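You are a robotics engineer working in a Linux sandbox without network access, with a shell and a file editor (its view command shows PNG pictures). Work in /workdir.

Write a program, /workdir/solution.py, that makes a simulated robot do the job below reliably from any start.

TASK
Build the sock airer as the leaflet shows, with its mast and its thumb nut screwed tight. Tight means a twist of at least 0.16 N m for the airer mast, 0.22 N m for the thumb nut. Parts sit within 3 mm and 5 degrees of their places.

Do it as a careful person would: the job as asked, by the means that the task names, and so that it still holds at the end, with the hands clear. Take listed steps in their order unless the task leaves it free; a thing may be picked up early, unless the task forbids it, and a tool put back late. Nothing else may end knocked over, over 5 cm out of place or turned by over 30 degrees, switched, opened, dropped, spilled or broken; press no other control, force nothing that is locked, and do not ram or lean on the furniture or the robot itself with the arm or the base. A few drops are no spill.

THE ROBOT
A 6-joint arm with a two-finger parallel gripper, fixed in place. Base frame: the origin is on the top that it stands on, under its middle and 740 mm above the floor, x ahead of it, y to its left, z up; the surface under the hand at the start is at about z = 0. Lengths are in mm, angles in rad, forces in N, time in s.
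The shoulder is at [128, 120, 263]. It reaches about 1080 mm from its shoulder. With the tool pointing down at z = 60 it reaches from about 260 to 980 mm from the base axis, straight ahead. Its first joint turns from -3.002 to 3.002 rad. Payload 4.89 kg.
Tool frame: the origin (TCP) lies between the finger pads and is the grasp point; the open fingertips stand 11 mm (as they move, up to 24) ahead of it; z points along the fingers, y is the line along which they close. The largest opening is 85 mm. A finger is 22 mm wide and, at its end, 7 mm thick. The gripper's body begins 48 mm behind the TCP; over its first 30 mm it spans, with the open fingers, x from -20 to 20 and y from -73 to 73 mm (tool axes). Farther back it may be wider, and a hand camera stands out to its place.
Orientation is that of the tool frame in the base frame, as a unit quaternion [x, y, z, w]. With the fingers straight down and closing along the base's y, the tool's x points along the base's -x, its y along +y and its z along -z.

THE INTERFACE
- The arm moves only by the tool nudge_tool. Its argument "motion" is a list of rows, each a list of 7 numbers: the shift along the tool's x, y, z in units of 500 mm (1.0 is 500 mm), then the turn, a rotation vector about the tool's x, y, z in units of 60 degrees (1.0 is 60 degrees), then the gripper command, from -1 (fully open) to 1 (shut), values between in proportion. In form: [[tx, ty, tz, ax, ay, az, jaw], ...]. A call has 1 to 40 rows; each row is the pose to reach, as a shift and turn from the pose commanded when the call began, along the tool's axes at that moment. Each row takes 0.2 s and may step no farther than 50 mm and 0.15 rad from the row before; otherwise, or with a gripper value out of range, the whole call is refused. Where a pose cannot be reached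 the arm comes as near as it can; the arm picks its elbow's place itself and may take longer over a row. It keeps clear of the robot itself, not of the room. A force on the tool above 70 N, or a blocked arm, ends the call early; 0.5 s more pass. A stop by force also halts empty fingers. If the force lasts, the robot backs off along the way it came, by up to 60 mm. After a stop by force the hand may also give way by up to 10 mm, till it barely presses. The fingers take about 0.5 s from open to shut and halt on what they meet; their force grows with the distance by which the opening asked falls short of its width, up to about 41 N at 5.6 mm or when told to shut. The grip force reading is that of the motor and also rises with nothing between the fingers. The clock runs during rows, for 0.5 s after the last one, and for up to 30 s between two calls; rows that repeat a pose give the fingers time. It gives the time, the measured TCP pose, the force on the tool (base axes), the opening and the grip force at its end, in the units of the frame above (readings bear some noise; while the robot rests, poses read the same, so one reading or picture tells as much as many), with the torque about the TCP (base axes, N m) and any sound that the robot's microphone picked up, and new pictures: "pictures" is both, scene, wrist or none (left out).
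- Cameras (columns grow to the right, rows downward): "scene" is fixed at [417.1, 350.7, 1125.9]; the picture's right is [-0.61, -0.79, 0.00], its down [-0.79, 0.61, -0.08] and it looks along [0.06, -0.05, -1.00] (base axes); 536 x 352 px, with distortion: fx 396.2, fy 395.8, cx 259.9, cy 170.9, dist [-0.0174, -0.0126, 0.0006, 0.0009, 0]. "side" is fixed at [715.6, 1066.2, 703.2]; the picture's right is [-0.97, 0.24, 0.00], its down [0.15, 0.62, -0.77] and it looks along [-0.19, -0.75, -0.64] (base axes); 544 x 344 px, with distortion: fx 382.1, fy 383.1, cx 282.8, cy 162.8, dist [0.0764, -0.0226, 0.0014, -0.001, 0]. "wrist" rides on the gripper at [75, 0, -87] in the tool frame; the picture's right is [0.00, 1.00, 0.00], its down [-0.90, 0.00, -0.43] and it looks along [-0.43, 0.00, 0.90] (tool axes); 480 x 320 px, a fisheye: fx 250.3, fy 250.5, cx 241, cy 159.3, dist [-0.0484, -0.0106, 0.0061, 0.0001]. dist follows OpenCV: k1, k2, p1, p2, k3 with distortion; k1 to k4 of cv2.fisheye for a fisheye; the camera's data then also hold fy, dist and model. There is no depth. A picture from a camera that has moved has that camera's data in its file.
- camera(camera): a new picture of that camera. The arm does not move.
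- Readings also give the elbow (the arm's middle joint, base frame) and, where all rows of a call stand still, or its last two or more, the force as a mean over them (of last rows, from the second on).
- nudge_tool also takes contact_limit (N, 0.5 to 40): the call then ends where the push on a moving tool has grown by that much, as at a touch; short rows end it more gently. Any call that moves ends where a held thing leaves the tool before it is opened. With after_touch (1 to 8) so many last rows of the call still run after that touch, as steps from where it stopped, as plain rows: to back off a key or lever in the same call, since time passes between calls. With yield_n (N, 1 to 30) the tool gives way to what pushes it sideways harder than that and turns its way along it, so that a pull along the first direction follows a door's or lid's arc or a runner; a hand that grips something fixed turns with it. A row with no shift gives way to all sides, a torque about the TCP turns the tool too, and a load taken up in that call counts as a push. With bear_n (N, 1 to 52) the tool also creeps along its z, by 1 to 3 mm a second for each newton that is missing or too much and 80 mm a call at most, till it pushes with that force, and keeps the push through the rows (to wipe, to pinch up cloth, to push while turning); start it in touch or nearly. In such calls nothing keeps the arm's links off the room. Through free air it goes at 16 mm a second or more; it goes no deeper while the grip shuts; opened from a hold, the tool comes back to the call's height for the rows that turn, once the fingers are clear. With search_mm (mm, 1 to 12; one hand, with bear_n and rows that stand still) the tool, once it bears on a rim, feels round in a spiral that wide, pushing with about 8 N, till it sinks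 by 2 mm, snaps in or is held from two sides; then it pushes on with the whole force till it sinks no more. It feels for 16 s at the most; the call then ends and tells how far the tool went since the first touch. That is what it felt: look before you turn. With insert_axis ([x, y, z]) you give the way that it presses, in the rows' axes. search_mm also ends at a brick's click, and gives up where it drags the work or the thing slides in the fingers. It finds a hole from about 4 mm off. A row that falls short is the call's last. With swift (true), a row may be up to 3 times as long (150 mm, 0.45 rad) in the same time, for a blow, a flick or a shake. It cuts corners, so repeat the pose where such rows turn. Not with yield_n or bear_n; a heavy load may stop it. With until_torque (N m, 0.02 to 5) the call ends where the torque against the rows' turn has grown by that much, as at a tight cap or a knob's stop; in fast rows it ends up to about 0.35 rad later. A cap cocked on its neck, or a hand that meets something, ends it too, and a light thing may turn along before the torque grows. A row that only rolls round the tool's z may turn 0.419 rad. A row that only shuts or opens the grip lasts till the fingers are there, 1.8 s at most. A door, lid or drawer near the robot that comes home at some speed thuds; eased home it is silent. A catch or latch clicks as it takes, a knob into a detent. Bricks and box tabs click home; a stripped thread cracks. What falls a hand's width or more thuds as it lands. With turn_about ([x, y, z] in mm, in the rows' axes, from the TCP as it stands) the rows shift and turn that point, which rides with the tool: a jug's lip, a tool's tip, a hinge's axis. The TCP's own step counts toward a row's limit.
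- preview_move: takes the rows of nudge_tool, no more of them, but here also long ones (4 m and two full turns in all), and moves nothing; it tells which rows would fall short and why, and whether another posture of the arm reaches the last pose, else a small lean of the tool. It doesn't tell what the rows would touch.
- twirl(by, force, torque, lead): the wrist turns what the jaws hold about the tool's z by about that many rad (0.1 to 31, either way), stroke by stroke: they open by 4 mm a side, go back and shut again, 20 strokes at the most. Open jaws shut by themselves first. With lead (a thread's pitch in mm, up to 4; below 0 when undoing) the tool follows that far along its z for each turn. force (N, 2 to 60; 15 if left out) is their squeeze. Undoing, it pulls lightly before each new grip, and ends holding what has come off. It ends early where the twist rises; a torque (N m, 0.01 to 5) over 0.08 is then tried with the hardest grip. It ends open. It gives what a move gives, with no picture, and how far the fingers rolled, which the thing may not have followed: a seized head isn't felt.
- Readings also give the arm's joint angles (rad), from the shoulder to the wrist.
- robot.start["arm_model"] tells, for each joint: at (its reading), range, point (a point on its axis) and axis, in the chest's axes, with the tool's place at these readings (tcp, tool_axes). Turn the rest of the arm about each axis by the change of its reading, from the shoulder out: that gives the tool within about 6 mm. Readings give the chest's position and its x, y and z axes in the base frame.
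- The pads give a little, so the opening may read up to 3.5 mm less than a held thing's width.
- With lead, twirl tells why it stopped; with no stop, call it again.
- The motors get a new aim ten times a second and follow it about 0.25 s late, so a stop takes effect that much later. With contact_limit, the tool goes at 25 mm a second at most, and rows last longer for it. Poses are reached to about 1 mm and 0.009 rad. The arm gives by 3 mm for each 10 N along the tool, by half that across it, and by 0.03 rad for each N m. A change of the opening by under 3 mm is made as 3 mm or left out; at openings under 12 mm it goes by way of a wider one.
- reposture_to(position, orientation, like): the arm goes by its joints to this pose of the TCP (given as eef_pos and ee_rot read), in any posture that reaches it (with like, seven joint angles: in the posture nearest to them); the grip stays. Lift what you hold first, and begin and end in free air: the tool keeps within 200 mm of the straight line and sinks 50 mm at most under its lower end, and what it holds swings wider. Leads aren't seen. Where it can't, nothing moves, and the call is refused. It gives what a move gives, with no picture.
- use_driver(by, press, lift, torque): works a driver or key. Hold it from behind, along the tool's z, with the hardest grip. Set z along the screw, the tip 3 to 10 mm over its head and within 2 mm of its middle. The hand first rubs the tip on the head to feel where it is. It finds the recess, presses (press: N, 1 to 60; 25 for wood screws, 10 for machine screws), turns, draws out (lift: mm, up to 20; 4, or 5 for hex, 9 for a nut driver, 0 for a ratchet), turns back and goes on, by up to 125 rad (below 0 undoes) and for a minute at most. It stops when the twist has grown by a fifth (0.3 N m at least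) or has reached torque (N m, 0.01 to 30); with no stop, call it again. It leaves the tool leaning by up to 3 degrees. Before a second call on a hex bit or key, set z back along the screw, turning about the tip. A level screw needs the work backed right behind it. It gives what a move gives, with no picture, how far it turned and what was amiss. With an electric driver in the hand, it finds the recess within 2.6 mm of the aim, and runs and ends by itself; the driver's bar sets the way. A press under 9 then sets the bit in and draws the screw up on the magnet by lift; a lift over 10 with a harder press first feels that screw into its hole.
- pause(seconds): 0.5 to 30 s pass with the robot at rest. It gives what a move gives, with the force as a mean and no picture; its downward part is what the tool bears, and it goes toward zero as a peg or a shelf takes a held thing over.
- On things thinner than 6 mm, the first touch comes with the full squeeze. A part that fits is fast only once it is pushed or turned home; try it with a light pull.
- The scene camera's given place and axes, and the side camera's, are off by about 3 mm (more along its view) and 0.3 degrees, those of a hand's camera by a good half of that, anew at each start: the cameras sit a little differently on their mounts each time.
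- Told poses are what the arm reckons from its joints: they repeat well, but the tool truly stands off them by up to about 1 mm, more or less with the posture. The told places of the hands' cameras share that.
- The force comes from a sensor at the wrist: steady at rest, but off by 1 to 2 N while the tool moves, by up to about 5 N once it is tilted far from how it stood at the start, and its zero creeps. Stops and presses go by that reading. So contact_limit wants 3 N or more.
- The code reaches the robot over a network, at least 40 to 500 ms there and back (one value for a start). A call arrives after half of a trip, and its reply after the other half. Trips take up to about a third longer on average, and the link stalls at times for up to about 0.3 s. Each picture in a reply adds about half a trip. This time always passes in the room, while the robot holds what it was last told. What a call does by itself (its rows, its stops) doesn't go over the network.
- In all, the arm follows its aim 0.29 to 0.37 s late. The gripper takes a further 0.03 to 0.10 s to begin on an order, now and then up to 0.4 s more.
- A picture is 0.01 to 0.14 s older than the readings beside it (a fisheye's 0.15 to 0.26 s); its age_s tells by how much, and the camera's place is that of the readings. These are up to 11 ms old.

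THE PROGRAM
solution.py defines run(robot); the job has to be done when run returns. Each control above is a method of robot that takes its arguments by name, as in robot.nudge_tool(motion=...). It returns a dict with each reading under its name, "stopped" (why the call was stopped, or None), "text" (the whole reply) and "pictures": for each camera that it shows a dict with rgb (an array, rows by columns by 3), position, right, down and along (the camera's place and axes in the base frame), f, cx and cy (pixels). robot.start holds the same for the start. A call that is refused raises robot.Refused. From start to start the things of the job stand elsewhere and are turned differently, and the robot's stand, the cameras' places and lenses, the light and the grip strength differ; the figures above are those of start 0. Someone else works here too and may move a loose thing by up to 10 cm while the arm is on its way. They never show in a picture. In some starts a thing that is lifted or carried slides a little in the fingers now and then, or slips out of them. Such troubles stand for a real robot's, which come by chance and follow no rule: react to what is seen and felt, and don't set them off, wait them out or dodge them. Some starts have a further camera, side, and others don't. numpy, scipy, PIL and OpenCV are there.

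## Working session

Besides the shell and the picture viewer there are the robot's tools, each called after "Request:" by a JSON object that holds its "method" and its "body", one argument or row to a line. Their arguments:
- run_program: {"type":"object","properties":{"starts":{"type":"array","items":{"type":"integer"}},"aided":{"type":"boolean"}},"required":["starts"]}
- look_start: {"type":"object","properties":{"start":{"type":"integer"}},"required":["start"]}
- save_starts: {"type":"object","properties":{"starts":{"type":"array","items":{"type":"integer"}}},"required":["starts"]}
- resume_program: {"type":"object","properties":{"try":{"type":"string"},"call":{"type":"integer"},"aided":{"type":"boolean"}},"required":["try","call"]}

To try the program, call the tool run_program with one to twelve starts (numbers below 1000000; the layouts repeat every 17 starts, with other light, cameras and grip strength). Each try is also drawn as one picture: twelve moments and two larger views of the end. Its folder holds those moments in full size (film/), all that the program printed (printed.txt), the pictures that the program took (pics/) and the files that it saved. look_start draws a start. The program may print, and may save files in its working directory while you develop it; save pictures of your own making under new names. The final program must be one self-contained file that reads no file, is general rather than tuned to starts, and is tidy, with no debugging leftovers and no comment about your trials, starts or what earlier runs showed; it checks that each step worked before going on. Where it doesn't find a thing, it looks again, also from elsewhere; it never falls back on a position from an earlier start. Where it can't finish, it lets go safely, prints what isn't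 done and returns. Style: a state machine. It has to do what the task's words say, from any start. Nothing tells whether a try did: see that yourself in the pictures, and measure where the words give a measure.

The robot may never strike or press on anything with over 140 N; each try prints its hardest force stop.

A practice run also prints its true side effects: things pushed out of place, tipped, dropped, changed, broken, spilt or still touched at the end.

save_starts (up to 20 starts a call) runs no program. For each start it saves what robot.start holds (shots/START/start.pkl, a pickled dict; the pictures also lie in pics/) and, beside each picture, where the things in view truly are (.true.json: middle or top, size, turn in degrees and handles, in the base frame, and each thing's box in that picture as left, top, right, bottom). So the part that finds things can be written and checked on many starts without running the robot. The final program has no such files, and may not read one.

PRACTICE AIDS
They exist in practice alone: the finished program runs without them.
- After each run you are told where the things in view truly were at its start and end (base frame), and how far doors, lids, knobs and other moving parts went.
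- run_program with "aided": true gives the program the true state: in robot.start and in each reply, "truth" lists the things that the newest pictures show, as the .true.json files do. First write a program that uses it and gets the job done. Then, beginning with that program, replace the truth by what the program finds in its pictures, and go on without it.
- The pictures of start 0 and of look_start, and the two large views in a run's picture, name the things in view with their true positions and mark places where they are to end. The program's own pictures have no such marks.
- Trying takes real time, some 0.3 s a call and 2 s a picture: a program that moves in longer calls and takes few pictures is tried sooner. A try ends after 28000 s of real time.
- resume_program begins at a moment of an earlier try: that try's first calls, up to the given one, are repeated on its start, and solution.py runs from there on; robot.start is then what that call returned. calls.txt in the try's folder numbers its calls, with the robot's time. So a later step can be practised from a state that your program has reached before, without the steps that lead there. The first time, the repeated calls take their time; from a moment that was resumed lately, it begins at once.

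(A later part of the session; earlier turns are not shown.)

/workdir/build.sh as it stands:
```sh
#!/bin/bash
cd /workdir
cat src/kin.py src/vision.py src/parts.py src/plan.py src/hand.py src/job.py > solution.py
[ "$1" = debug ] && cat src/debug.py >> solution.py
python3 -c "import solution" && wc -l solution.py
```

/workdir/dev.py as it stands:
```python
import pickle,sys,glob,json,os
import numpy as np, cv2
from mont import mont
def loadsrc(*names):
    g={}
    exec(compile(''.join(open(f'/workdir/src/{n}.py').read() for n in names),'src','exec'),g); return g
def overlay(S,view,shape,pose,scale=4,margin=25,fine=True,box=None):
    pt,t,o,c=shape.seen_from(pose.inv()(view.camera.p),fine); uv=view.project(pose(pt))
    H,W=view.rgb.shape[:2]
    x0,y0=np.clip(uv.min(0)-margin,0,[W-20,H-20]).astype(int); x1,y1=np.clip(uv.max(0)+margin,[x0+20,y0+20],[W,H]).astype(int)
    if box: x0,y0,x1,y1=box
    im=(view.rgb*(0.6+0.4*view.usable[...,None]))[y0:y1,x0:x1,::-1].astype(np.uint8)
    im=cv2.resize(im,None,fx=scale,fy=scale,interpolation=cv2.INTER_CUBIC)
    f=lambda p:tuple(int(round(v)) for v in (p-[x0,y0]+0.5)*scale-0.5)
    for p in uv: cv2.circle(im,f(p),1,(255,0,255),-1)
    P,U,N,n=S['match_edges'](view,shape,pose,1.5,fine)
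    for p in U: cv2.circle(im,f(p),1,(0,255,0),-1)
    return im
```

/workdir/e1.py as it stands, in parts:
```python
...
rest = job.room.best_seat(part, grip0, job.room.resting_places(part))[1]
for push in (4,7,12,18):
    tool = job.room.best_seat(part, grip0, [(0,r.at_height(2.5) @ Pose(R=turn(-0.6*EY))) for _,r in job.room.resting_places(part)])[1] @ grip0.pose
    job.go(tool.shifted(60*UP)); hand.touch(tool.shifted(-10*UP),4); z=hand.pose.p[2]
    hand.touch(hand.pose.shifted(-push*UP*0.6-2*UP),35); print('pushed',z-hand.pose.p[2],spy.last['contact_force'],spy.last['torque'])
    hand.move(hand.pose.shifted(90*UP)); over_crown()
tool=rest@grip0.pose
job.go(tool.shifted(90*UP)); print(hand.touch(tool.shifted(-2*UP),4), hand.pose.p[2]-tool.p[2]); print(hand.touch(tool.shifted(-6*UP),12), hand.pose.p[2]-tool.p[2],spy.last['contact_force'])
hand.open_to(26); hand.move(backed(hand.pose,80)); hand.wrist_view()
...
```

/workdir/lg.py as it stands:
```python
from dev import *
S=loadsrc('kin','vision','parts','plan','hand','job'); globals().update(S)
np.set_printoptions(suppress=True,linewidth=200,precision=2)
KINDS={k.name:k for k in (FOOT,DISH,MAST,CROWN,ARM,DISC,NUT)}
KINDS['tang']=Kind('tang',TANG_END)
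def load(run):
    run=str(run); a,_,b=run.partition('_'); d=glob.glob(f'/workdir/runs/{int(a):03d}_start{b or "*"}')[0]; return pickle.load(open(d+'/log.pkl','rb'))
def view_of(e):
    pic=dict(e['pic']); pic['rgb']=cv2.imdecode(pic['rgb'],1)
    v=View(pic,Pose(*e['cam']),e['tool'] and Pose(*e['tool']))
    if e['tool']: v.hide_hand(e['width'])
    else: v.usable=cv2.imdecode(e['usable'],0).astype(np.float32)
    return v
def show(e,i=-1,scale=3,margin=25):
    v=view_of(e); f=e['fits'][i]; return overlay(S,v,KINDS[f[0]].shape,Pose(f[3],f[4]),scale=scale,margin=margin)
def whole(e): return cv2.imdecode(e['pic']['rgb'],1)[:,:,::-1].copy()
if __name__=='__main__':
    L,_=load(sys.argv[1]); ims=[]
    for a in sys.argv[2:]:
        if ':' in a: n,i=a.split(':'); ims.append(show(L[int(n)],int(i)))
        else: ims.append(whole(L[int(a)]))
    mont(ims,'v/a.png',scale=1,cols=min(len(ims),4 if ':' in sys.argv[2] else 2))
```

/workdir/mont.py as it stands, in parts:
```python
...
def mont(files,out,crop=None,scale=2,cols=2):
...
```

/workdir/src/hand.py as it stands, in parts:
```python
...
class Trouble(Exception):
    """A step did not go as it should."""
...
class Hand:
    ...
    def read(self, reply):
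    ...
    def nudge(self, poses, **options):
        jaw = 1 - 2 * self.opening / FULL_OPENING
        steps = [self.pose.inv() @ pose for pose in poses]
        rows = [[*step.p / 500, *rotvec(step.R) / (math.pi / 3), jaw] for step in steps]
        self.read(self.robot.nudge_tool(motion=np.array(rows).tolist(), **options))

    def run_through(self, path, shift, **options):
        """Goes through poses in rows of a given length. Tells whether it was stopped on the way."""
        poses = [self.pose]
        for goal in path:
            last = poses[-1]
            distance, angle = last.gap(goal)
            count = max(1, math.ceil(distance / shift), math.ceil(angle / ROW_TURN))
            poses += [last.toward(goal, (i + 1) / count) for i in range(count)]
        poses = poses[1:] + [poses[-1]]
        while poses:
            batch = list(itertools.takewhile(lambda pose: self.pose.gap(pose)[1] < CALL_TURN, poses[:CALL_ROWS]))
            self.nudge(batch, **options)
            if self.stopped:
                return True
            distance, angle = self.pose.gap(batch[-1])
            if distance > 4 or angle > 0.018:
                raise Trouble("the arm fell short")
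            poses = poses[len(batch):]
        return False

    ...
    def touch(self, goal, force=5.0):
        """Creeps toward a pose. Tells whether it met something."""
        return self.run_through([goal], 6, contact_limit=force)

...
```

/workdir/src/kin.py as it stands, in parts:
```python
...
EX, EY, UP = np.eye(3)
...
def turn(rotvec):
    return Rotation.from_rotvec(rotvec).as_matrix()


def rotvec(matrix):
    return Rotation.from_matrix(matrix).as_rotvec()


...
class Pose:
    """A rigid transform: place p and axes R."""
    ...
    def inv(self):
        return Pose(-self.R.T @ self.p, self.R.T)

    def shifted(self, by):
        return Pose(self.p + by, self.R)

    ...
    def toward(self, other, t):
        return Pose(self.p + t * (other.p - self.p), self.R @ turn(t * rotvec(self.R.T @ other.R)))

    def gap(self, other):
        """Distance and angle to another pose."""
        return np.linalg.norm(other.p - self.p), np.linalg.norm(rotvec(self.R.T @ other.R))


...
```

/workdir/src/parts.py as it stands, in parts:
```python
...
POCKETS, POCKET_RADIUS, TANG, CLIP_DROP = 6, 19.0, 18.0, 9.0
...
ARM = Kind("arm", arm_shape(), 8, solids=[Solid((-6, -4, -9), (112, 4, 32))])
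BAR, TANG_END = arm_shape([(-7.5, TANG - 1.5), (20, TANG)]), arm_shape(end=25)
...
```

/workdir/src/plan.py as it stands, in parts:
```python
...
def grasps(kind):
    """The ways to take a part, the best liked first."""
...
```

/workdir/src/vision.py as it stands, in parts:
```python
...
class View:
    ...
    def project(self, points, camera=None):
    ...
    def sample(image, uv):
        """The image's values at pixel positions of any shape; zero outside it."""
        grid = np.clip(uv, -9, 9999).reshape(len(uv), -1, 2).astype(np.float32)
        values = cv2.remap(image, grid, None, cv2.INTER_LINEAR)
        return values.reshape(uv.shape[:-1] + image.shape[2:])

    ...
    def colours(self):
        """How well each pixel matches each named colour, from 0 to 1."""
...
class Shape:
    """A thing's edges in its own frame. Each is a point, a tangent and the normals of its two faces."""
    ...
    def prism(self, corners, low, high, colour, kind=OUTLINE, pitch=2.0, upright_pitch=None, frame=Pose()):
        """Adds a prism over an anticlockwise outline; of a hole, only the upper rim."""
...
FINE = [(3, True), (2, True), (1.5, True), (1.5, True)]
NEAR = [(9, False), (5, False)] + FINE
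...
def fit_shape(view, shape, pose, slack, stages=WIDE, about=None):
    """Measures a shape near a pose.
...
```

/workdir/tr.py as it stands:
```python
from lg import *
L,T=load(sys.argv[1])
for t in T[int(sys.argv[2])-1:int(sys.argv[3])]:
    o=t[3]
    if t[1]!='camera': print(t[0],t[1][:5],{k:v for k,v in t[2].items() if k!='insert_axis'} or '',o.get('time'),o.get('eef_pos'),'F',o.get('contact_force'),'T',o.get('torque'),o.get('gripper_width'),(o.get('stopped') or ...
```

```bash
cd /workdir && python3 tr.py 28_5 8 14 | cut -c1-250; tail -5 runs/028_start5/calls.txt | cut -c1-300
```

```text
8 nudge  374.9 [800.7, 250.6, 52.6] F [-0.1, 0.4, 0.3] T [-0.06, -0.04, 0.02] 7.6  mean force: [-0.32, 0.2, 0.34]
9 nudge  376.6 [799.9, 250.1, 132.4] F [0.3, 0.1, -0.7] T [-0.01, 0.04, 0.0] 7.6  
10 nudge  379.9 [541.6, 226.3, 265.0] F [0.2, 0.4, -0.5] T [-0.07, 0.02, 0.0] 7.6  mean force: [-0.22, 0.0, -0.24]
12 nudge  383.6 [647.7, 228.5, 101.7] F [-0.6, 1.4, 1.4] T [-0.27, -0.01, -0.08] 7.6  
13 nudge {'contact_limit': 4} 387.1 [647.2, 227.7, 42.6] F [0.2, 1.1, 2.1] T [-0.17, 0.02, -0.01] 7.6 stopped in row 12: the force on the tool changed by as much  
14 nudge {'contact_limit': 35} 388.9 [647.4, 227.9, 42.6] F [-1.7, 1.2, 10.6] T [-0.21, 0.07, -0.05] 7.6  
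145 379.9 s nudge_tool
146 380.0 s camera
147 383.6 s nudge_tool
148 387.1 s nudge_tool
149 388.9 s nudge_tool
```

View /workdir/runs/028_start5/film.png

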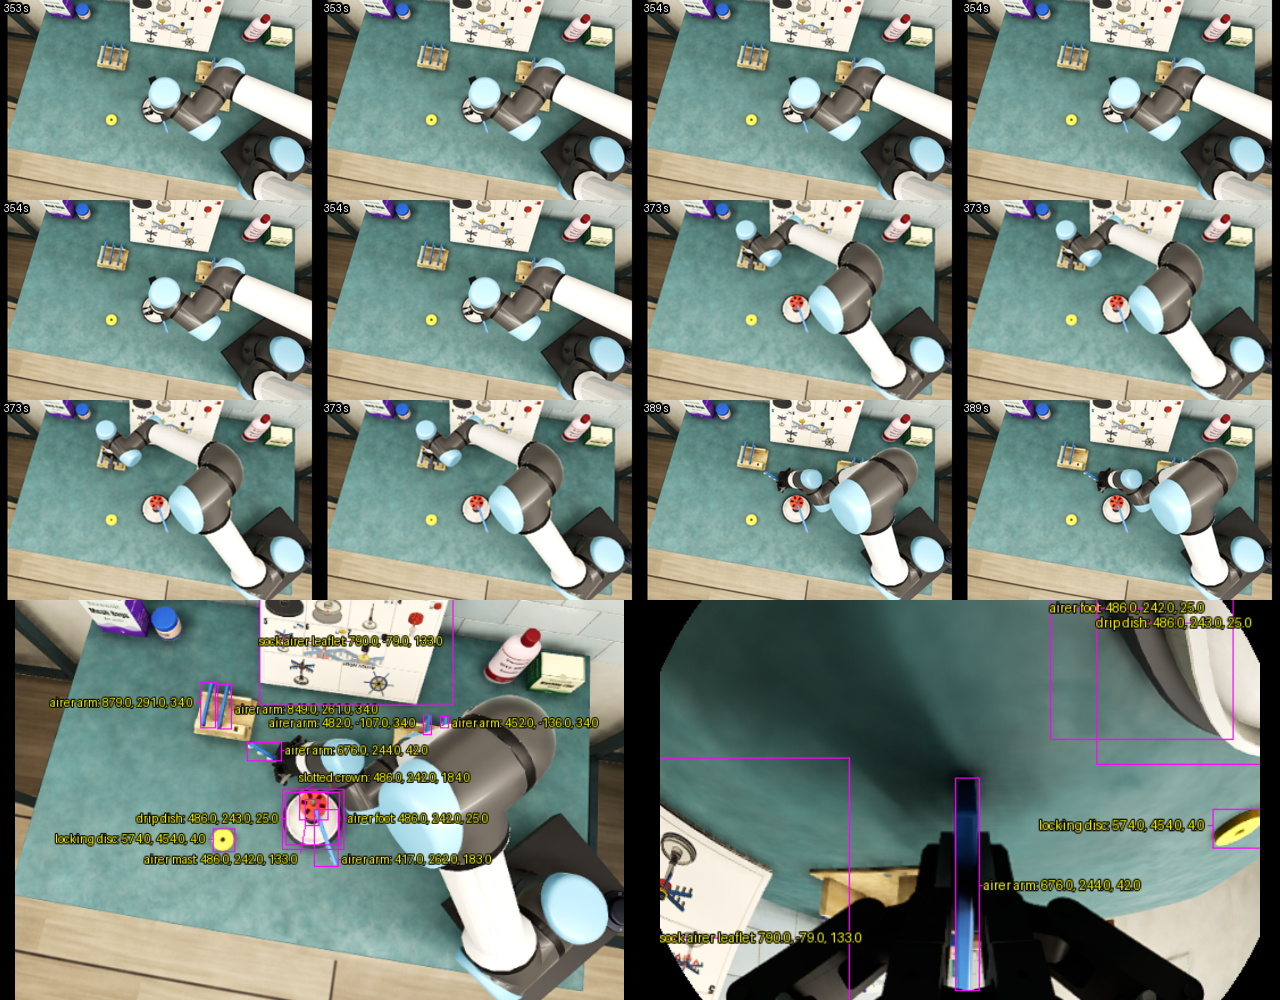

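```bash
cd /workdir && python3 - <<'EOF'
s=open('e1.py').read()
s=s.replace("hand.touch(hand.pose.shifted(-push*UP*0.6-2*UP),35)","hand.nudge([hand.pose.shifted(-push*UP*k/6) for k in range(1,7)])").replace("(4,7,12,18)","(6,8,10,12)")
s=s.replace("print(hand.touch(tool.shifted(-6*UP),12), hand","print(hand.nudge([hand.pose.toward(tool.shifted(-3*UP),k/15) for k in range(1,16)],contact_limit=15), hand")
open('e1.py','w').write(s)
EOF
```

```text
(no output)
```

Request:
{"method": "resume_program", "body": {
  "try": "026_start5",
  "call": 132,
  "aided": true
}}

```text
start 5: the program crashed; ended at 391 s after 18 calls; force stops 0; side effects: sa arm2 is still touched; picture: runs/029_start5/film.png
truly, at the start (base frame, mm): airer foot middle [486.0, 242.0, 25.0], turned -40.0 degrees; drip dish middle [675.0, 151.0, 11.0], turned 143.0 degrees; slotted crown middle [545.0, 395.0, 12.0], turned 16.0 degrees; airer arm middle [879.0, 291.0, 34.0], turned -45.0 degrees; airer arm middle [849.0, 261.0, 34.0], turned -45.0 degrees; airer arm middle [820.0, 231.0, 34.0], turned -45.0 degrees; airer arm middle [511.0, -77.0, 34.0], turned -45.0 degrees; airer arm middle [482.0, -107.0, 34.0], turned -45.0 degrees; airer arm middle [452.0, -136.0, 34.0], turned -45.0 degrees; locking disc middle [369.0, 143.0, 4.0], turned 71.0 degrees; airer mast middle [558.0, 28.0, 15.0], turned -66.0 degrees; thumb nut middle [389.0, -175.0, 13.0], turned -52.0 degrees; sock airer leaflet middle [790.0, -79.0, 133.0], turned -134.0 degrees
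truly, at the end (base frame, mm): airer foot middle [486.0, 242.0, 25.0], turned -40.0 degrees; drip dish middle [486.0, 243.0, 25.0], turned 144.0 degrees; slotted crown middle [486.0, 242.0, 184.0], turned 44.0 degrees; airer arm middle [879.0, 291.0, 34.0], turned -45.0 degrees; airer arm middle [849.0, 261.0, 34.0], turned -45.0 degrees; airer arm middle [676.0, 245.0, 126.0], turned 30.0 degrees; airer arm middle [417.0, 262.0, 183.0], turned 164.0 degrees; airer arm middle [482.0, -107.0, 34.0], turned -45.0 degrees; airer arm middle [452.0, -136.0, 34.0], turned -45.0 degrees; locking disc middle [574.0, 454.0, 4.0], turned 71.0 degrees; airer mast middle [486.0, 242.0, 133.0], turned 61.0 degrees; sock airer leaflet middle [790.0, -79.0, 133.0], turned -134.0 degrees
held [ 0.28 -0.06 -0.67] 1 7.6
pushed 0.0 [-2.1, 1.0, 15.4] [-0.18, 0.16, -0.01]
calls 15 views 3 real 28 s
Traceback (most recent call last):
  File "solution.py", line 1626, in run
    if resumed and exp != '-': exec(open('/workdir/' + exp).read(), dict(g, job=job, say=say, spy=spy, _true=_true))
                               ~~~~^^^^^^^^^^^^^^^^^^^^^^^^^^^^^^^^^^^^^^^^^^^^^^^^^^^^^^^^^^^^^^^^^^^^^^^^^^^^^^^^^
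  File "<string>", line 15, in <module>
  File "solution.py", line 1060, in move
    if self.run_through(path, ROW_SHIFT):
       ~~~~~~~~~~~~~~~~^^^^^^^^^^^^^^^^^
  File "solution.py", line 1055, in run_through
    raise Trouble("the arm fell short")
<run_path>.Trouble: the arm fell short
```

```bash
cd /workdir && python3 - <<'EOF'
def sub(path, old, new, count=1):
    s=open(path).read(); assert old in s, (path, old); open(path,'w').write(s.replace(old,new,count))
sub('src/hand.py', """            self.nudge(batch, **options)
            if self.stopped:
                return True
            distance, angle = self.pose.gap(batch[-1])
            if distance > 4 or angle > 0.018:
                raise Trouble("the arm fell short")
""", """            for rows in (batch, [batch[-1]] * 2):
                self.nudge(rows, **options)
                if self.stopped:
                    return True
                distance, angle = self.pose.gap(batch[-1])
                if distance < 3 and angle < 0.018:
                    break
            else:
                raise Trouble("the arm fell short")
""")
s=open('e1.py').read()
s=s.replace("(6,8,10,12)","(10,12,14,16)")
open('e1.py','w').write(s)
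EOF
./build.sh debug
```

```text
1632 solution.py
```

Request:
{"method": "resume_program", "body": {
  "try": "026_start5",
  "call": 132,
  "aided": true
}}

```text
start 5: the program ran to its end; ended at 452 s after 48 calls; force stops 0; side effects: none; picture: runs/030_start5/film.png
truly, at the start (base frame, mm): airer foot middle [486.0, 242.0, 25.0], turned -40.0 degrees; drip dish middle [675.0, 151.0, 11.0], turned 143.0 degrees; slotted crown middle [545.0, 395.0, 12.0], turned 16.0 degrees; airer arm middle [879.0, 291.0, 34.0], turned -45.0 degrees; airer arm middle [849.0, 261.0, 34.0], turned -45.0 degrees; airer arm middle [820.0, 231.0, 34.0], turned -45.0 degrees; airer arm middle [511.0, -77.0, 34.0], turned -45.0 degrees; airer arm middle [482.0, -107.0, 34.0], turned -45.0 degrees; airer arm middle [452.0, -136.0, 34.0], turned -45.0 degrees; locking disc middle [369.0, 143.0, 4.0], turned 71.0 degrees; airer mast middle [558.0, 28.0, 15.0], turned -66.0 degrees; thumb nut middle [389.0, -175.0, 13.0], turned -52.0 degrees; sock airer leaflet middle [790.0, -79.0, 133.0], turned -134.0 degrees
truly, at the end (base frame, mm): airer foot middle [486.0, 242.0, 25.0], turned -40.0 degrees; drip dish middle [486.0, 243.0, 25.0], turned 144.0 degrees; slotted crown middle [486.0, 242.0, 184.0], turned 44.0 degrees; airer arm middle [879.0, 291.0, 34.0], turned -45.0 degrees; airer arm middle [849.0, 261.0, 34.0], turned -45.0 degrees; airer arm middle [695.0, 252.0, 21.0], turned 1.0 degrees; airer arm middle [417.0, 262.0, 183.0], turned 164.0 degrees; airer arm middle [482.0, -107.0, 34.0], turned -45.0 degrees; airer arm middle [452.0, -136.0, 34.0], turned -45.0 degrees; locking disc middle [574.0, 454.0, 4.0], turned 71.0 degrees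; airer mast middle [486.0, 242.0, 133.0], turned 61.0 degrees; sock airer leaflet middle [790.0, -79.0, 133.0], turned -134.0 degrees
held [-0.61 -0.18 -0.26] 1 7.6
pushed 1.1000000000000014 [-0.2, 3.0, 22.9] [-0.17, 0.16, -0.04]
held [-0.75 -0.55 -0.9 ] 2 7.6
pushed 2.200000000000003 [3.8, 4.2, 24.1] [-0.15, 0.14, -0.03]
held [-0.77 -0.24 -2.76] 6 7.6
pushed 4.0 [5.1, 6.8, 23.6] [-0.17, 0.19, -0.07]
held [-1.3  -0.25 -4.68] 15 7.6
pushed 4.299999999999997 [2.2, 5.9, 27.5] [-0.12, 0.04, -0.05]
held [-2.89 -0.1  -6.56] 21 7.6
True 25.0
None 23.200000000000003 [-0.7, -0.1, -0.2]
{'name': 'airer arm', 'centre': [695.0, 252.0, 21.0], 'size': [118.0, 8.0, 41.0], 'yaw': 1.0, 'tilt': 0, 'foot_top_z': [0.0, 41.0]} [58.25 -0.28 12.  ]
calls 45 views 8 real 84 s
```

```bash
cd /workdir && python3 tr.py 30_5 39 45 | cut -c1-220; python3 - <<'EOF'
from lg import *
L,_=load('30_5')
ims=[cv2.resize(whole(L[i])[60:320,180:300],None,fx=2,fy=2,interpolation=cv2.INTER_CUBIC) for i in range(2,7)]
mont(ims,'v/a.png',scale=1,cols=5)
EOF
```

```text
40 nudge  443.1 [661.7, 252.2, 128.5] F [-0.4, 0.3, 0.0] T [-0.03, -0.06, 0.02] 7.6  mean force: [0.51, 0.4, -0.16]
41 nudge {'contact_limit': 4} 446.9 [661.9, 252.5, 64.0] F [0.6, 0.4, 1.0] T [-0.02, -0.08, 0.03] 7.6 stopped in row 13: the force on the tool changed by as much  
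42 nudge {'contact_limit': 15} 448.7 [661.8, 252.4, 62.2] F [-0.7, -0.1, -0.2] T [0.01, -0.09, 0.0] 7.6 stopped in row 6: the force on the tool changed by as much a 
43 nudge  450.2 [661.8, 252.4, 62.5] F [-0.1, 0.2, -0.2] T [-0.03, -0.03, 0.0] 26.5  mean force: [-0.43, 0.15, 0.07]
44 nudge  451.6 [661.6, 252.4, 143.2] F [-0.1, 0.2, -0.1] T [-0.01, -0.02, -0.01] 26.5  
```

View /workdir/v/a.png

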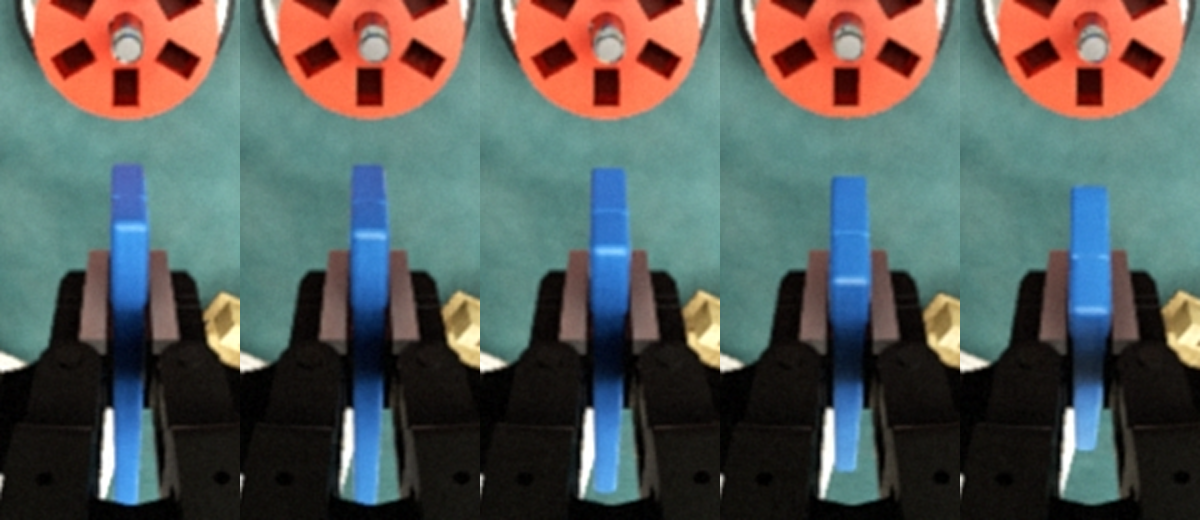

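```bash
cd /workdir && python3 - <<'EOF'
from lg import *
ims=[]
for run in ('26_0','26_13','26_5','25_0','25_13','24_2'):
    try: L,_=load(run)
    except Exception as e: print(run,e); continue
    idx=[i for i,e in enumerate(L) if e['state']=='AIM' and e['part']=='arm']; print(run,idx)
    for i in idx[:6:2]: ims.append(cv2.resize(whole(L[i])[120:320,215:270],None,fx=2,fy=2,interpolation=cv2.INTER_CUBIC))
mont(ims,'v/a.png',scale=1,cols=len(ims))
EOF
```

```text
26_0 [28, 32, 36, 40, 44, 48, 49, 50]
26_13 [34, 38, 42, 46, 50, 54, 55, 59]
26_5 [31, 35, 39, 43, 47, 51]
25_0 []
25_13 []
24_2 [28, 36, 42, 46, 54, 58]
```

View /workdir/v/a.png

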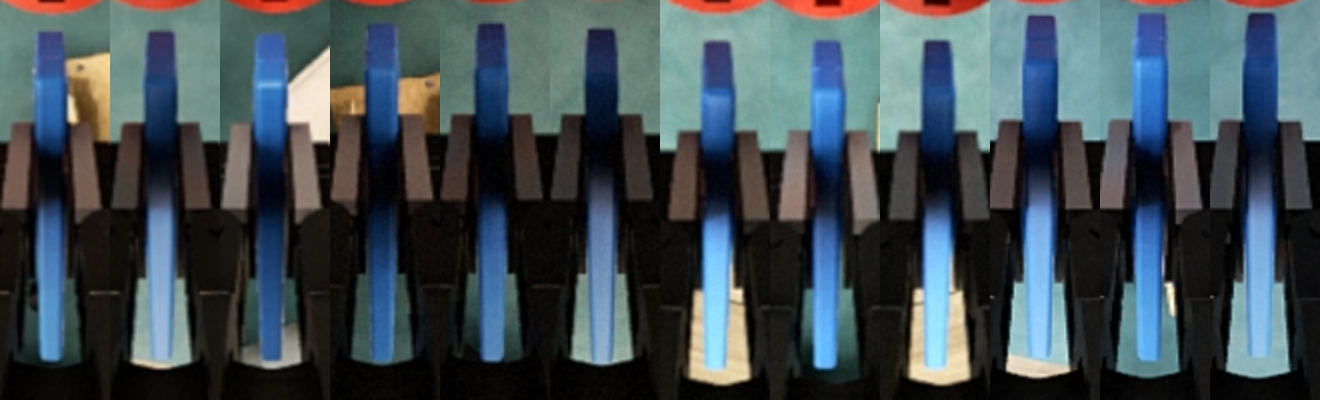

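```bash
cd /workdir && cat > t27.py <<'EOF'
from lg import *
def mk(up): 
    outline=[(-6, 0), (6, 0), (6, TANG), (111.5, TANG), (111.5, 31.5), (-6, 31.5)]
    return Shape(1.5).prism(outline, -4, 4, "blue", pitch=2.5, upright_pitch=up, frame=Pose(R=turn(math.pi / 2 * EX)))
H=mk(0.3)
def held(v,guess):
    about = guess @ Pose(25*UP); out=[]
    for a in (0,0.15,0.3,0.5,0.75):
        pose=about@Pose(R=turn(a*EY))@about.inv()@guess
        out.append(fit_shape(v,H,pose,(3,1,0.3+5*a,0,0.1,0.01),NEAR,about))
    return out
for run,tcp in (('30_5',(25,30)),('26_0',(21,43.5)),('26_13',(21,43.5)),('26_5',(21,43.5)),('24_2',(21,43.5))):
    L,_=load(run)
    for i,e in enumerate(L):
        if not (e['state']=='AIM' and e['part']=='arm' or run=='30_5' and 2<=i<7): continue
        v=view_of(e); g0=v.tool@Pose((tcp[0],0,tcp[1]),grasps(ARM)[0].pose.R).inv()
        fs=held(v,g0); b=max(fs,key=lambda f:f.share); d=g0.inv()@b.pose
        T=[t for t in e['truth'] if t['name'].endswith('arm')]; t=min(T,key=lambda t:np.linalg.norm(g0((53,0,11))-t['centre']))
        print(run,i,' '.join('%.0f:%.2f/%d'%(math.degrees(rotvec((g0.inv()@f.pose).R)[1]),f.share,f.count) for f in fs),'| tang',d.p.round(1),'pitch %.1f'%math.degrees(rotvec(d.R)[1]),'true',t['tilt'],b.pose.inv()(t['centre']).round(1)-(53,0,11), 'rows %.0f %d'%(v.project(g0((111.5,0,31.5)))[1], np.flatnonzero(v.usable[:,241])[-1]))
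EOF
python3 t27.py
```

```text
30_5 2 1:0.95/59 3:0.95/61 8:0.64/45 30:0.38/20 42:0.74/37 | tang [-0.9  0.2 -0.1] pitch 2.7 true 1 [-0.3 -0.3  2.2] rows 316 307
30_5 3 1:0.89/59 4:0.89/56 9:0.66/48 30:0.45/24 44:0.76/37 | tang [-0.7  0.2 -0. ] pitch 0.9 true 2 [-0.3 -0.7 -0.2] rows 316 307
30_5 4 2:1.00/56 5:0.99/69 14:0.31/21 30:0.53/29 41:0.69/35 | tang [0.2 0.2 0. ] pitch 1.6 true 6 [-1.3 -0.1 -1.4] rows 316 307
30_5 5 -1:0.87/48 12:0.90/63 14:0.29/20 30:0.50/28 42:0.75/38 | tang [1.3 0.3 1.1] pitch 11.7 true 15 [-4.8 -0.3  4.2] rows 316 307
30_5 6 -5:0.73/36 11:0.30/22 15:0.59/40 29:0.48/27 42:0.67/34 | tang [5.6 0.8 0.1] pitch -4.6 true 21 [ -8.3  -0.8 -10.4] rows 316 307
26_0 28 -4:0.87/55 -1:0.90/57 19:0.67/47 29:0.52/32 44:0.71/41 | tang [-0.9 -0.3 -0. ] pitch -1.0 true 1 [ 0.5  0.2 -0.2] rows 300 296
26_0 32 4:0.71/60 7:0.72/58 19:0.56/36 27:0.55/34 41:0.57/29 | tang [-0.9  0.2  0.1] pitch 6.9 true 0 [ 0.  -0.4  6.1] rows 300 296
26_0 36 1:0.97/59 5:0.77/63 18:0.74/49 30:0.57/36 43:0.81/42 | tang [-1.3  0.1 -0. ] pitch 1.0 true 1 [0.1 0.3 1.1] rows 300 296
26_0 40 4:1.00/80 4:1.00/80 12:0.77/59 29:0.65/39 41:0.36/20 | tang [-3.1  0.1  0. ] pitch 3.5 true 4 [0.4 0.2 0.5] rows 300 296
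26_0 44 2:0.97/70 5:0.77/65 15:0.67/48 29:0.57/35 43:0.32/17 | tang [-0.4 -0.1  0. ] pitch 1.8 true 2 [0.1 0.6 1.8] rows 300 296
26_0 48 3:0.35/28 16:0.68/46 21:0.69/44 24:0.94/60 41:0.73/37 | tang [-10.3  -0.1  -0.2] pitch 23.5 true 24 [ 1.9 -0.5 -1.4] rows 300 296
26_0 49 4:0.28/24 11:0.29/22 21:0.65/43 29:0.66/40 41:0.65/34 | tang [-12.4  -0.3   1.6] pitch 29.2 true 36 [ 0.9  0.2 -4.1] rows 300 296
26_0 50 6:0.38/30 13:0.38/29 21:0.73/47 30:0.74/45 43:0.76/39 | tang [-14.9   0.2   7.6] pitch 43.3 true 53 [-2.8 -0.2 -6.6] rows 300 296
26_13 34 1:0.72/59 4:0.70/57 16:0.74/51 27:0.77/49 43:0.53/31 | tang [-12.3   0.1   1.4] pitch 27.5 true 0 [ 0.1 -0.  27.7] rows 301 298
26_13 38 -1:0.95/63 8:0.77/61 15:0.37/22 28:0.53/32 42:0.72/42 | tang [-0.7 -0.1 -0. ] pitch -1.5 true 1 [ 1.  -0.6 -0.6] rows 301 298
26_13 42 -0:0.98/65 5:0.76/62 10:0.75/58 30:0.59/38 41:0.73/41 | tang [-1.4 -0.2 -0. ] pitch -0.4 true 1 [ 1.  -0.4  0.3] rows 301 298
26_13 46 2:0.78/62 4:0.72/54 14:0.64/45 29:0.79/49 44:0.44/27 | tang [-12.5  -0.3   2.1] pitch 29.3 true 1 [-0.2 -0.3 28.2] rows 301 298
26_13 50 -3:1.00/62 -1:1.00/63 15:0.49/37 28:0.60/37 44:0.80/43 | tang [ 0.3 -0.1  0. ] pitch -3.3 true 1 [ 0.7 -0.5 -2.5] rows 301 298
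26_13 54 3:0.78/66 13:0.78/62 16:0.75/51 29:0.67/43 44:0.55/34 | tang [-6.9 -0.1  0.3] pitch 13.0 true 3 [-1.5  0.2 12.4] rows 301 298
26_13 55 6:0.82/63 4:0.97/77 16:0.69/46 29:0.83/50 42:0.87/45 | tang [-7.6 -0.2  0. ] pitch 4.2 true 5 [0.1 0.  0.5] rows 301 298
26_13 59 -3:1.00/65 -1:1.00/65 16:0.76/54 27:0.60/36 42:0.72/39 | tang [-0.6 -0.1  0. ] pitch -3.0 true 1 [ 1.3  0.1 -2.6] rows 301 298
26_5 31 2:0.72/59 5:0.75/56 11:0.41/30 29:0.57/35 42:0.76/42 | tang [-16.5   0.2   5.3] pitch 41.5 true 1 [-4.8 -0.1 40.3] rows 303 307
26_5 35 -1:0.88/73 8:0.60/49 11:0.64/43 29:0.85/51 43:0.67/36 | tang [-1.5  0.2 -0. ] pitch -0.6 true 1 [ 1.1 -0.6 -1.3] rows 303 307
26_5 39 -1:0.95/77 5:0.74/57 13:0.66/45 31:0.66/38 43:0.80/41 | tang [-0.7  0.2  0. ] pitch -0.9 true 2 [ 1.  -0.1 -0.8] rows 303 307
26_5 43 3:0.59/47 11:0.74/56 17:0.67/46 29:0.56/34 43:0.78/43 | tang [-17.3   0.2   5.6] pitch 42.8 true 1 [-6.2 -0.3 39.5] rows 303 307
26_5 47 2:0.61/49 6:0.62/48 10:0.59/46 27:0.59/35 43:0.76/39 | tang [-15.6   0.1   5.2] pitch 42.6 true 1 [-7.2 -0.  39. ] rows 303 307
26_5 51 -1:0.98/79 5:0.75/58 11:0.71/50 28:0.60/38 45:0.65/33 | tang [-0.8  0.1 -0. ] pitch -0.8 true 2 [ 0.5  0.2 -0.4] rows 303 307
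24_2 28 -0:0.85/70 8:0.78/59 16:0.76/59 24:0.66/38 42:0.82/42 | tang [-4.6  0.1 -0. ] pitch -0.3 true 0 [ 0.1  0.5 -0.5] rows 302 303
24_2 36 1:0.75/60 9:0.69/53 18:0.69/49 28:0.81/47 41:0.76/39 | tang [-10.3   0.1   3.1] pitch 27.8 true 1 [-2.8 -0.4 22.5] rows 302 303
24_2 42 -1:0.89/75 10:0.71/54 16:0.69/51 29:0.73/46 42:0.84/43 | tang [-5.3  0.  -0. ] pitch -1.2 true 1 [-0.1  0.8 -0.7] rows 302 303
24_2 46 -1:0.94/80 10:0.75/56 15:0.73/51 25:0.66/37 44:0.82/42 | tang [-5.3  0.2 -0. ] pitch -1.4 true 1 [ 1.3 -1.2 -0.6] rows 302 303
24_2 54 -0:0.89/73 10:0.77/58 16:0.74/52 24:0.67/39 43:0.78/40 | tang [-5.5  0.1 -0. ] pitch -0.5 true 1 [ 0.5 -0.9 -1. ] rows 302 303
24_2 58 -0:0.75/63 12:0.62/46 16:0.54/38 27:0.66/38 42:0.69/35 | tang [-4.4  0.1 -0. ] pitch -0.4 true 1 [-0.1  1.3  0.7] rows 302 303
```

```bash
cd /workdir && cat > t27.py <<'EOF'
from lg import *
def swing(view, guess):
    ends = np.array([(-5.6, 0, 0.4), (111.1, 0, 31.1)])
    def swung(x): return guess @ Pose((x[0], 0, 25), turn(x[1] * EY)) @ Pose(-25 * UP)
    tip, far = view.project(guess(ends))
    line = tip + np.arange(-0.1, 1.06, 0.002)[:, None] * (far - tip)
    b=view.sample(view.colours["blue"], line)
    rows = line[ndimage.binary_opening(b > 0.4, np.ones(9)), 1]
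    x = least_squares(lambda x: view.project(swung(x)(ends))[:, 1] - rows[[0, -1]], (0, 0), x_scale=(1,0.02)).x
    return swung(x), b
strips=[]
for run,tcp in (('30_5',(25,30)),('26_0',(21,43.5)),('26_13',(21,43.5)),('26_5',(21,43.5)),('24_2',(21,43.5))):
    L,_=load(run)
    for i,e in enumerate(L):
        if not (e['state']=='AIM' and e['part']=='arm' or run=='30_5' and 2<=i<7): continue
        v=view_of(e); g0=v.tool@Pose((tcp[0],0,tcp[1]),grasps(ARM)[0].pose.R).inv()
        p,b=swing(v,g0); d=g0.inv()@p; strips.append(b)
        f=fit_shape(v,TANG_END,p,(1,1,0,0,0,0),FINE,p)
        T=[t for t in e['truth'] if t['name'].endswith('arm')]; t=min(T,key=lambda t:np.linalg.norm(g0((53,0,11))-t['centre']))
        print(run,i,'tang',d.p.round(1),'pitch %.1f'%math.degrees(rotvec(d.R)[1]),'true',t['tilt'],p.inv()(t['centre']).round(1)-(53,0,11),'fine %.2f %d'%(f.share,f.count),(p.inv()@f.pose).p.round(1)[:2], ''.join('%d'%min(9,10*x) for x in b[::12]))
EOF
python3 t27.py
```

```text
30_5 2 tang [-1.1  0.   0. ] pitch -0.2 true 1 [ 0.5 -0.1 -0.5] fine 0.99 75 [0.2 0.2] 0000999999999999999999999999999999999999999999000
30_5 3 tang [-0.9  0.   0. ] pitch -0.5 true 2 [ 0.2 -0.5 -1.4] fine 0.96 73 [0.1 0.1] 0000999999999999999999999999999999999999999999200
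30_5 4 tang [-0.3  0.   0.1] pitch 5.0 true 6 [-1.4 -0.3  1.6] fine 0.98 65 [0.3 0.3] 0000299999999999999999999999999999999999999900000
30_5 5 tang [ 1.4 -0.   0.5] pitch 11.4 true 15 [-4.9 -0.2  4.6] fine 0.98 49 [0.5 0.4] 0000019999999999999999999999999999999999950000000
30_5 6 tang [ 3.2 -0.   1.3] pitch 18.3 true 21 [-9.5 -0.1  6.6] fine 0.88 36 [0.4 0.9] 0000000999999999999999999999999999999970000000000
26_0 28 tang [-1.1  0.   0. ] pitch -1.4 true 1 [ 0.9  0.1 -0.7] fine 0.81 71 [ 0.1 -0.3] 0000999999999999999999849999999999999999999999900
26_0 32 tang [-0.2 -0.   0. ] pitch -0.1 true 0 [ 1.   0.2 -0.3] fine 0.93 78 [-0.3  0.1] 0000399999999999999999999999999999999999999999100
26_0 36 tang [-2.6 -0.   1.3] pitch 18.6 true 1 [-4.4  0.3 15.8] fine 0.97 62 [-0.3  0.1] 0000999999999999999999998899977665554432221111000
26_0 40 tang [-3.1 -0.   0.1] pitch 3.9 true 4 [0.4 0.1 0.8] fine 1.00 86 [0.1 0.1] 0008999999999999999999999999999999999999999900000
26_0 44 tang [-0.8 -0.   0. ] pitch -0.3 true 2 [ 1.   0.3 -0.2] fine 0.95 80 [ 0.6 -0. ] 0000799999999999999999999999999999999999999999100
26_0 48 tang [-10.4  -0.    2.4] pitch 25.5 true 24 [ 2.8 -0.4 -1.8] fine 0.97 78 [-1.  -0.1] 0999999999999999999999999998887773000000000000000
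26_0 49 tang [-13.4   0.    4.7] pitch 35.8 true 36 [2.4 0.1 0.1] fine 0.74 53 [-0.7 -0.3] 9999999999999999999999999988000000000000000000000
26_0 50 tang [-16.2  -0.   10.1] pitch 53.5 true 53 [-1.6 -0.1  1.7] fine 0.95 58 [-0.8  0.2] 0999999999999999925400000000000000000000000000000
26_13 34 tang [-1.7 -0.   0. ] pitch -1.1 true 0 [ 1.7 -0.1 -0.9] fine 0.98 86 [0.4 0.2] 0000999999999999999999985899999999999999999999500
26_13 38 tang [ 1.6 -0.   0. ] pitch 0.0 true 1 [-1.6 -0.7  0.8] fine 0.95 78 [-0.5 -0.1] 0000049999999999999100099999999999999999999999500
26_13 42 tang [-1.3 -0.   0. ] pitch -1.9 true 1 [ 1.1 -0.4 -1.1] fine 0.98 86 [-0.2 -0.2] 0000999999999999999973339999999999999999999999900
26_13 46 tang [-1. -0.  0.] pitch -0.2 true 1 [ 0.7 -0.6 -0.7] fine 0.94 81 [ 0.3 -0.2] 0000999999999999999999997999999999999999999999000
26_13 50 tang [-0.5  0.   0.6] pitch 12.6 true 1 [-2.7 -0.5 11.4] fine 1.00 68 [-0.4 -0.1] 0000099999999999999999986699999999877654433211000
26_13 54 tang [-5.1 -0.   0.1] pitch 5.0 true 3 [-0.4  0.1  5.1] fine 1.00 92 [-1.2 -0.1] 0039999999999999995899722248889878877766554333000
26_13 55 tang [-8.  -0.   0.1] pitch 4.1 true 5 [ 0.5 -0.   0.3] fine 0.97 93 [ 0.4 -0.2] 0999999999999999999999999999999999999999999000000
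26_13 59 tang [-0.7 -0.   0.2] pitch 8.0 true 1 [-1.2  0.   7.3] fine 0.99 75 [-0.6 -0.1] 0000299999999999999999997899999999987866544332000
26_5 31 tang [-2.7 -0.   2.3] pitch 24.6 true 1 [-5.7  0.1 21.1] fine 0.95 53 [-0.4  0.3] 0000199999999999999999999999999976432210000000000
26_5 35 tang [-1.9 -0.   0. ] pitch -0.7 true 1 [ 1.6 -0.5 -1.4] fine 0.79 68 [0.4 0.2] 0000999999999999999999999999999999999999999999200
26_5 39 tang [-0.7 -0.   0. ] pitch -1.8 true 2 [ 1.2 -0.3 -1.6] fine 0.98 84 [0.2 0.2] 0000999999999999999999999999999999999999999999900
26_5 43 tang [-2.6 -0.   0.9] pitch 15.5 true 1 [-3.6 -0.1 13. ] fine 0.93 63 [-0.3  0.1] 0000999999999999999999999999999999997643210000000
26_5 47 tang [-3.1 -0.   2.3] pitch 24.7 true 1 [-6.6  0.  19.9] fine 0.95 55 [-0.2  0.2] 0000699999999999999999999999999976432000000000000
26_5 51 tang [-0.9 -0.   0. ] pitch -0.7 true 2 [ 0.7 -0.1 -0.3] fine 0.94 79 [0.2 0.2] 0000999999999999999999999999999999999999999999500
24_2 28 tang [-5.1 -0.   0. ] pitch 1.7 true 0 [0.2 0.2 1.3] fine 0.98 90 [0.3 0.1] 0049999999999999999999999999999989877665555440000
24_2 36 tang [-6. -0.  0.] pitch -0.6 true 1 [ 2.8 -0.4 -2.2] fine 0.93 89 [0.3 0.1] 0099999999999999999999999999999999999999999996000
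24_2 42 tang [-5.8  0.   0. ] pitch -1.4 true 1 [ 0.4  0.5 -1. ] fine 0.83 80 [0.5 0. ] 0099999999999999999999999999999999999999999999000
24_2 46 tang [-5.8  0.   0. ] pitch -1.2 true 1 [ 1.7 -0.7 -0.4] fine 0.90 86 [0.5 0.2] 0099999999999999999999999999999999999999999999000
24_2 54 tang [-5.8 -0.   0. ] pitch 2.8 true 1 [ 0.  -1.2  2. ] fine 0.97 89 [0.  0.1] 0099999999999999999999999999998877776665554430000
24_2 58 tang [-6.4 -0.   0. ] pitch -1.3 true 1 [ 2.   1.1 -0.2] fine 0.93 93 [-1.1  0.1] 0099999999999999999999999999999999999999999999000
```

```bash
cd /workdir && cat > t28.py <<'EOF'
from lg import *
for run,idx in (('26_0',(28,36)),('26_13',(38,50,54,59)),('26_5',(31,43,47,39)),('24_2',(28,54,36))):
    L,_=load(run)
    for i in idx:
        v=view_of(L[i]); g0=v.tool@Pose((21,0,43.5),grasps(ARM)[0].pose.R).inv()
        tip, far = v.project(g0(np.array([(-5.6, 0, 0.4), (111.1, 0, 31.1)])))
        t=np.r_[-0.06,-0.03,0,0.03,0.06,0.1,0.7,0.8,0.9,0.95,0.98,1.02,1.04]
        c=v.sample(cv2.GaussianBlur(v.rgb,(0,0),0.7)+6,tip+t[:,None]*(far-tip))
        print(run,i,' '.join('%3d'%(100*(b-g)/(b+g)) for r,g,b in c),'|',c[4].astype(int),c[9].astype(int))
EOF
python3 t28.py
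```

```text
26_0 28  -5  -3  23  26  25  25  17  15  14  13  13   0  -8 | [ 70  85 142] [ 96 159 210]
26_0 36  -3  -2  23  26  25  25  10   8   7   7   7  -5 -17 | [ 57  61 105] [164 191 221]
26_13 38  -4  -4   9  26  25  25  19  16  14  14  14   5 -13 | [36 35 60] [ 85 135 182]
26_13 50  -3  -3   5  30  29  28  12  10   8   7   7   0  -9 | [36 41 76] [149 179 209]
26_13 54   5  29  27  27  27  28  11  11   9   8   8  -5  -4 | [17 45 80] [142 176 208]
26_13 59  -3  -4  17  29  30  28  12  11   9   8   7  -7  -2 | [35 38 72] [145 175 207]
26_5 31  -2  -2  11  26  26  25  10   7   5   4   4  -7 -11 | [ 63  68 118] [162 236 260]
26_5 43  -1  -1  27  27  28  27  16  10   6   5   5  -1  -1 | [ 66  91 162] [137 231 260]
26_5 47  -1  -2  19  30  30  29   9   6   4   3   3  -6 -10 | [ 41  61 114] [168 241 260]
26_5 39  -2  -1  19  28  27  27  21  17  15  14  14   6  -6 | [ 71 101 178] [107 192 260]
24_2 28   3  29  29  29  28  28  12  10   9   9   6  -6  -5 | [ 57  74 132] [165 217 260]
24_2 54   6  32  32  32  30  30  11  10   9   8   4   1   1 | [ 38  65 123] [156 204 243]
24_2 36  13  27  25  26  25  20  29  26  24  22  10   2   0 | [ 63 118 199] [ 60 126 199]
```

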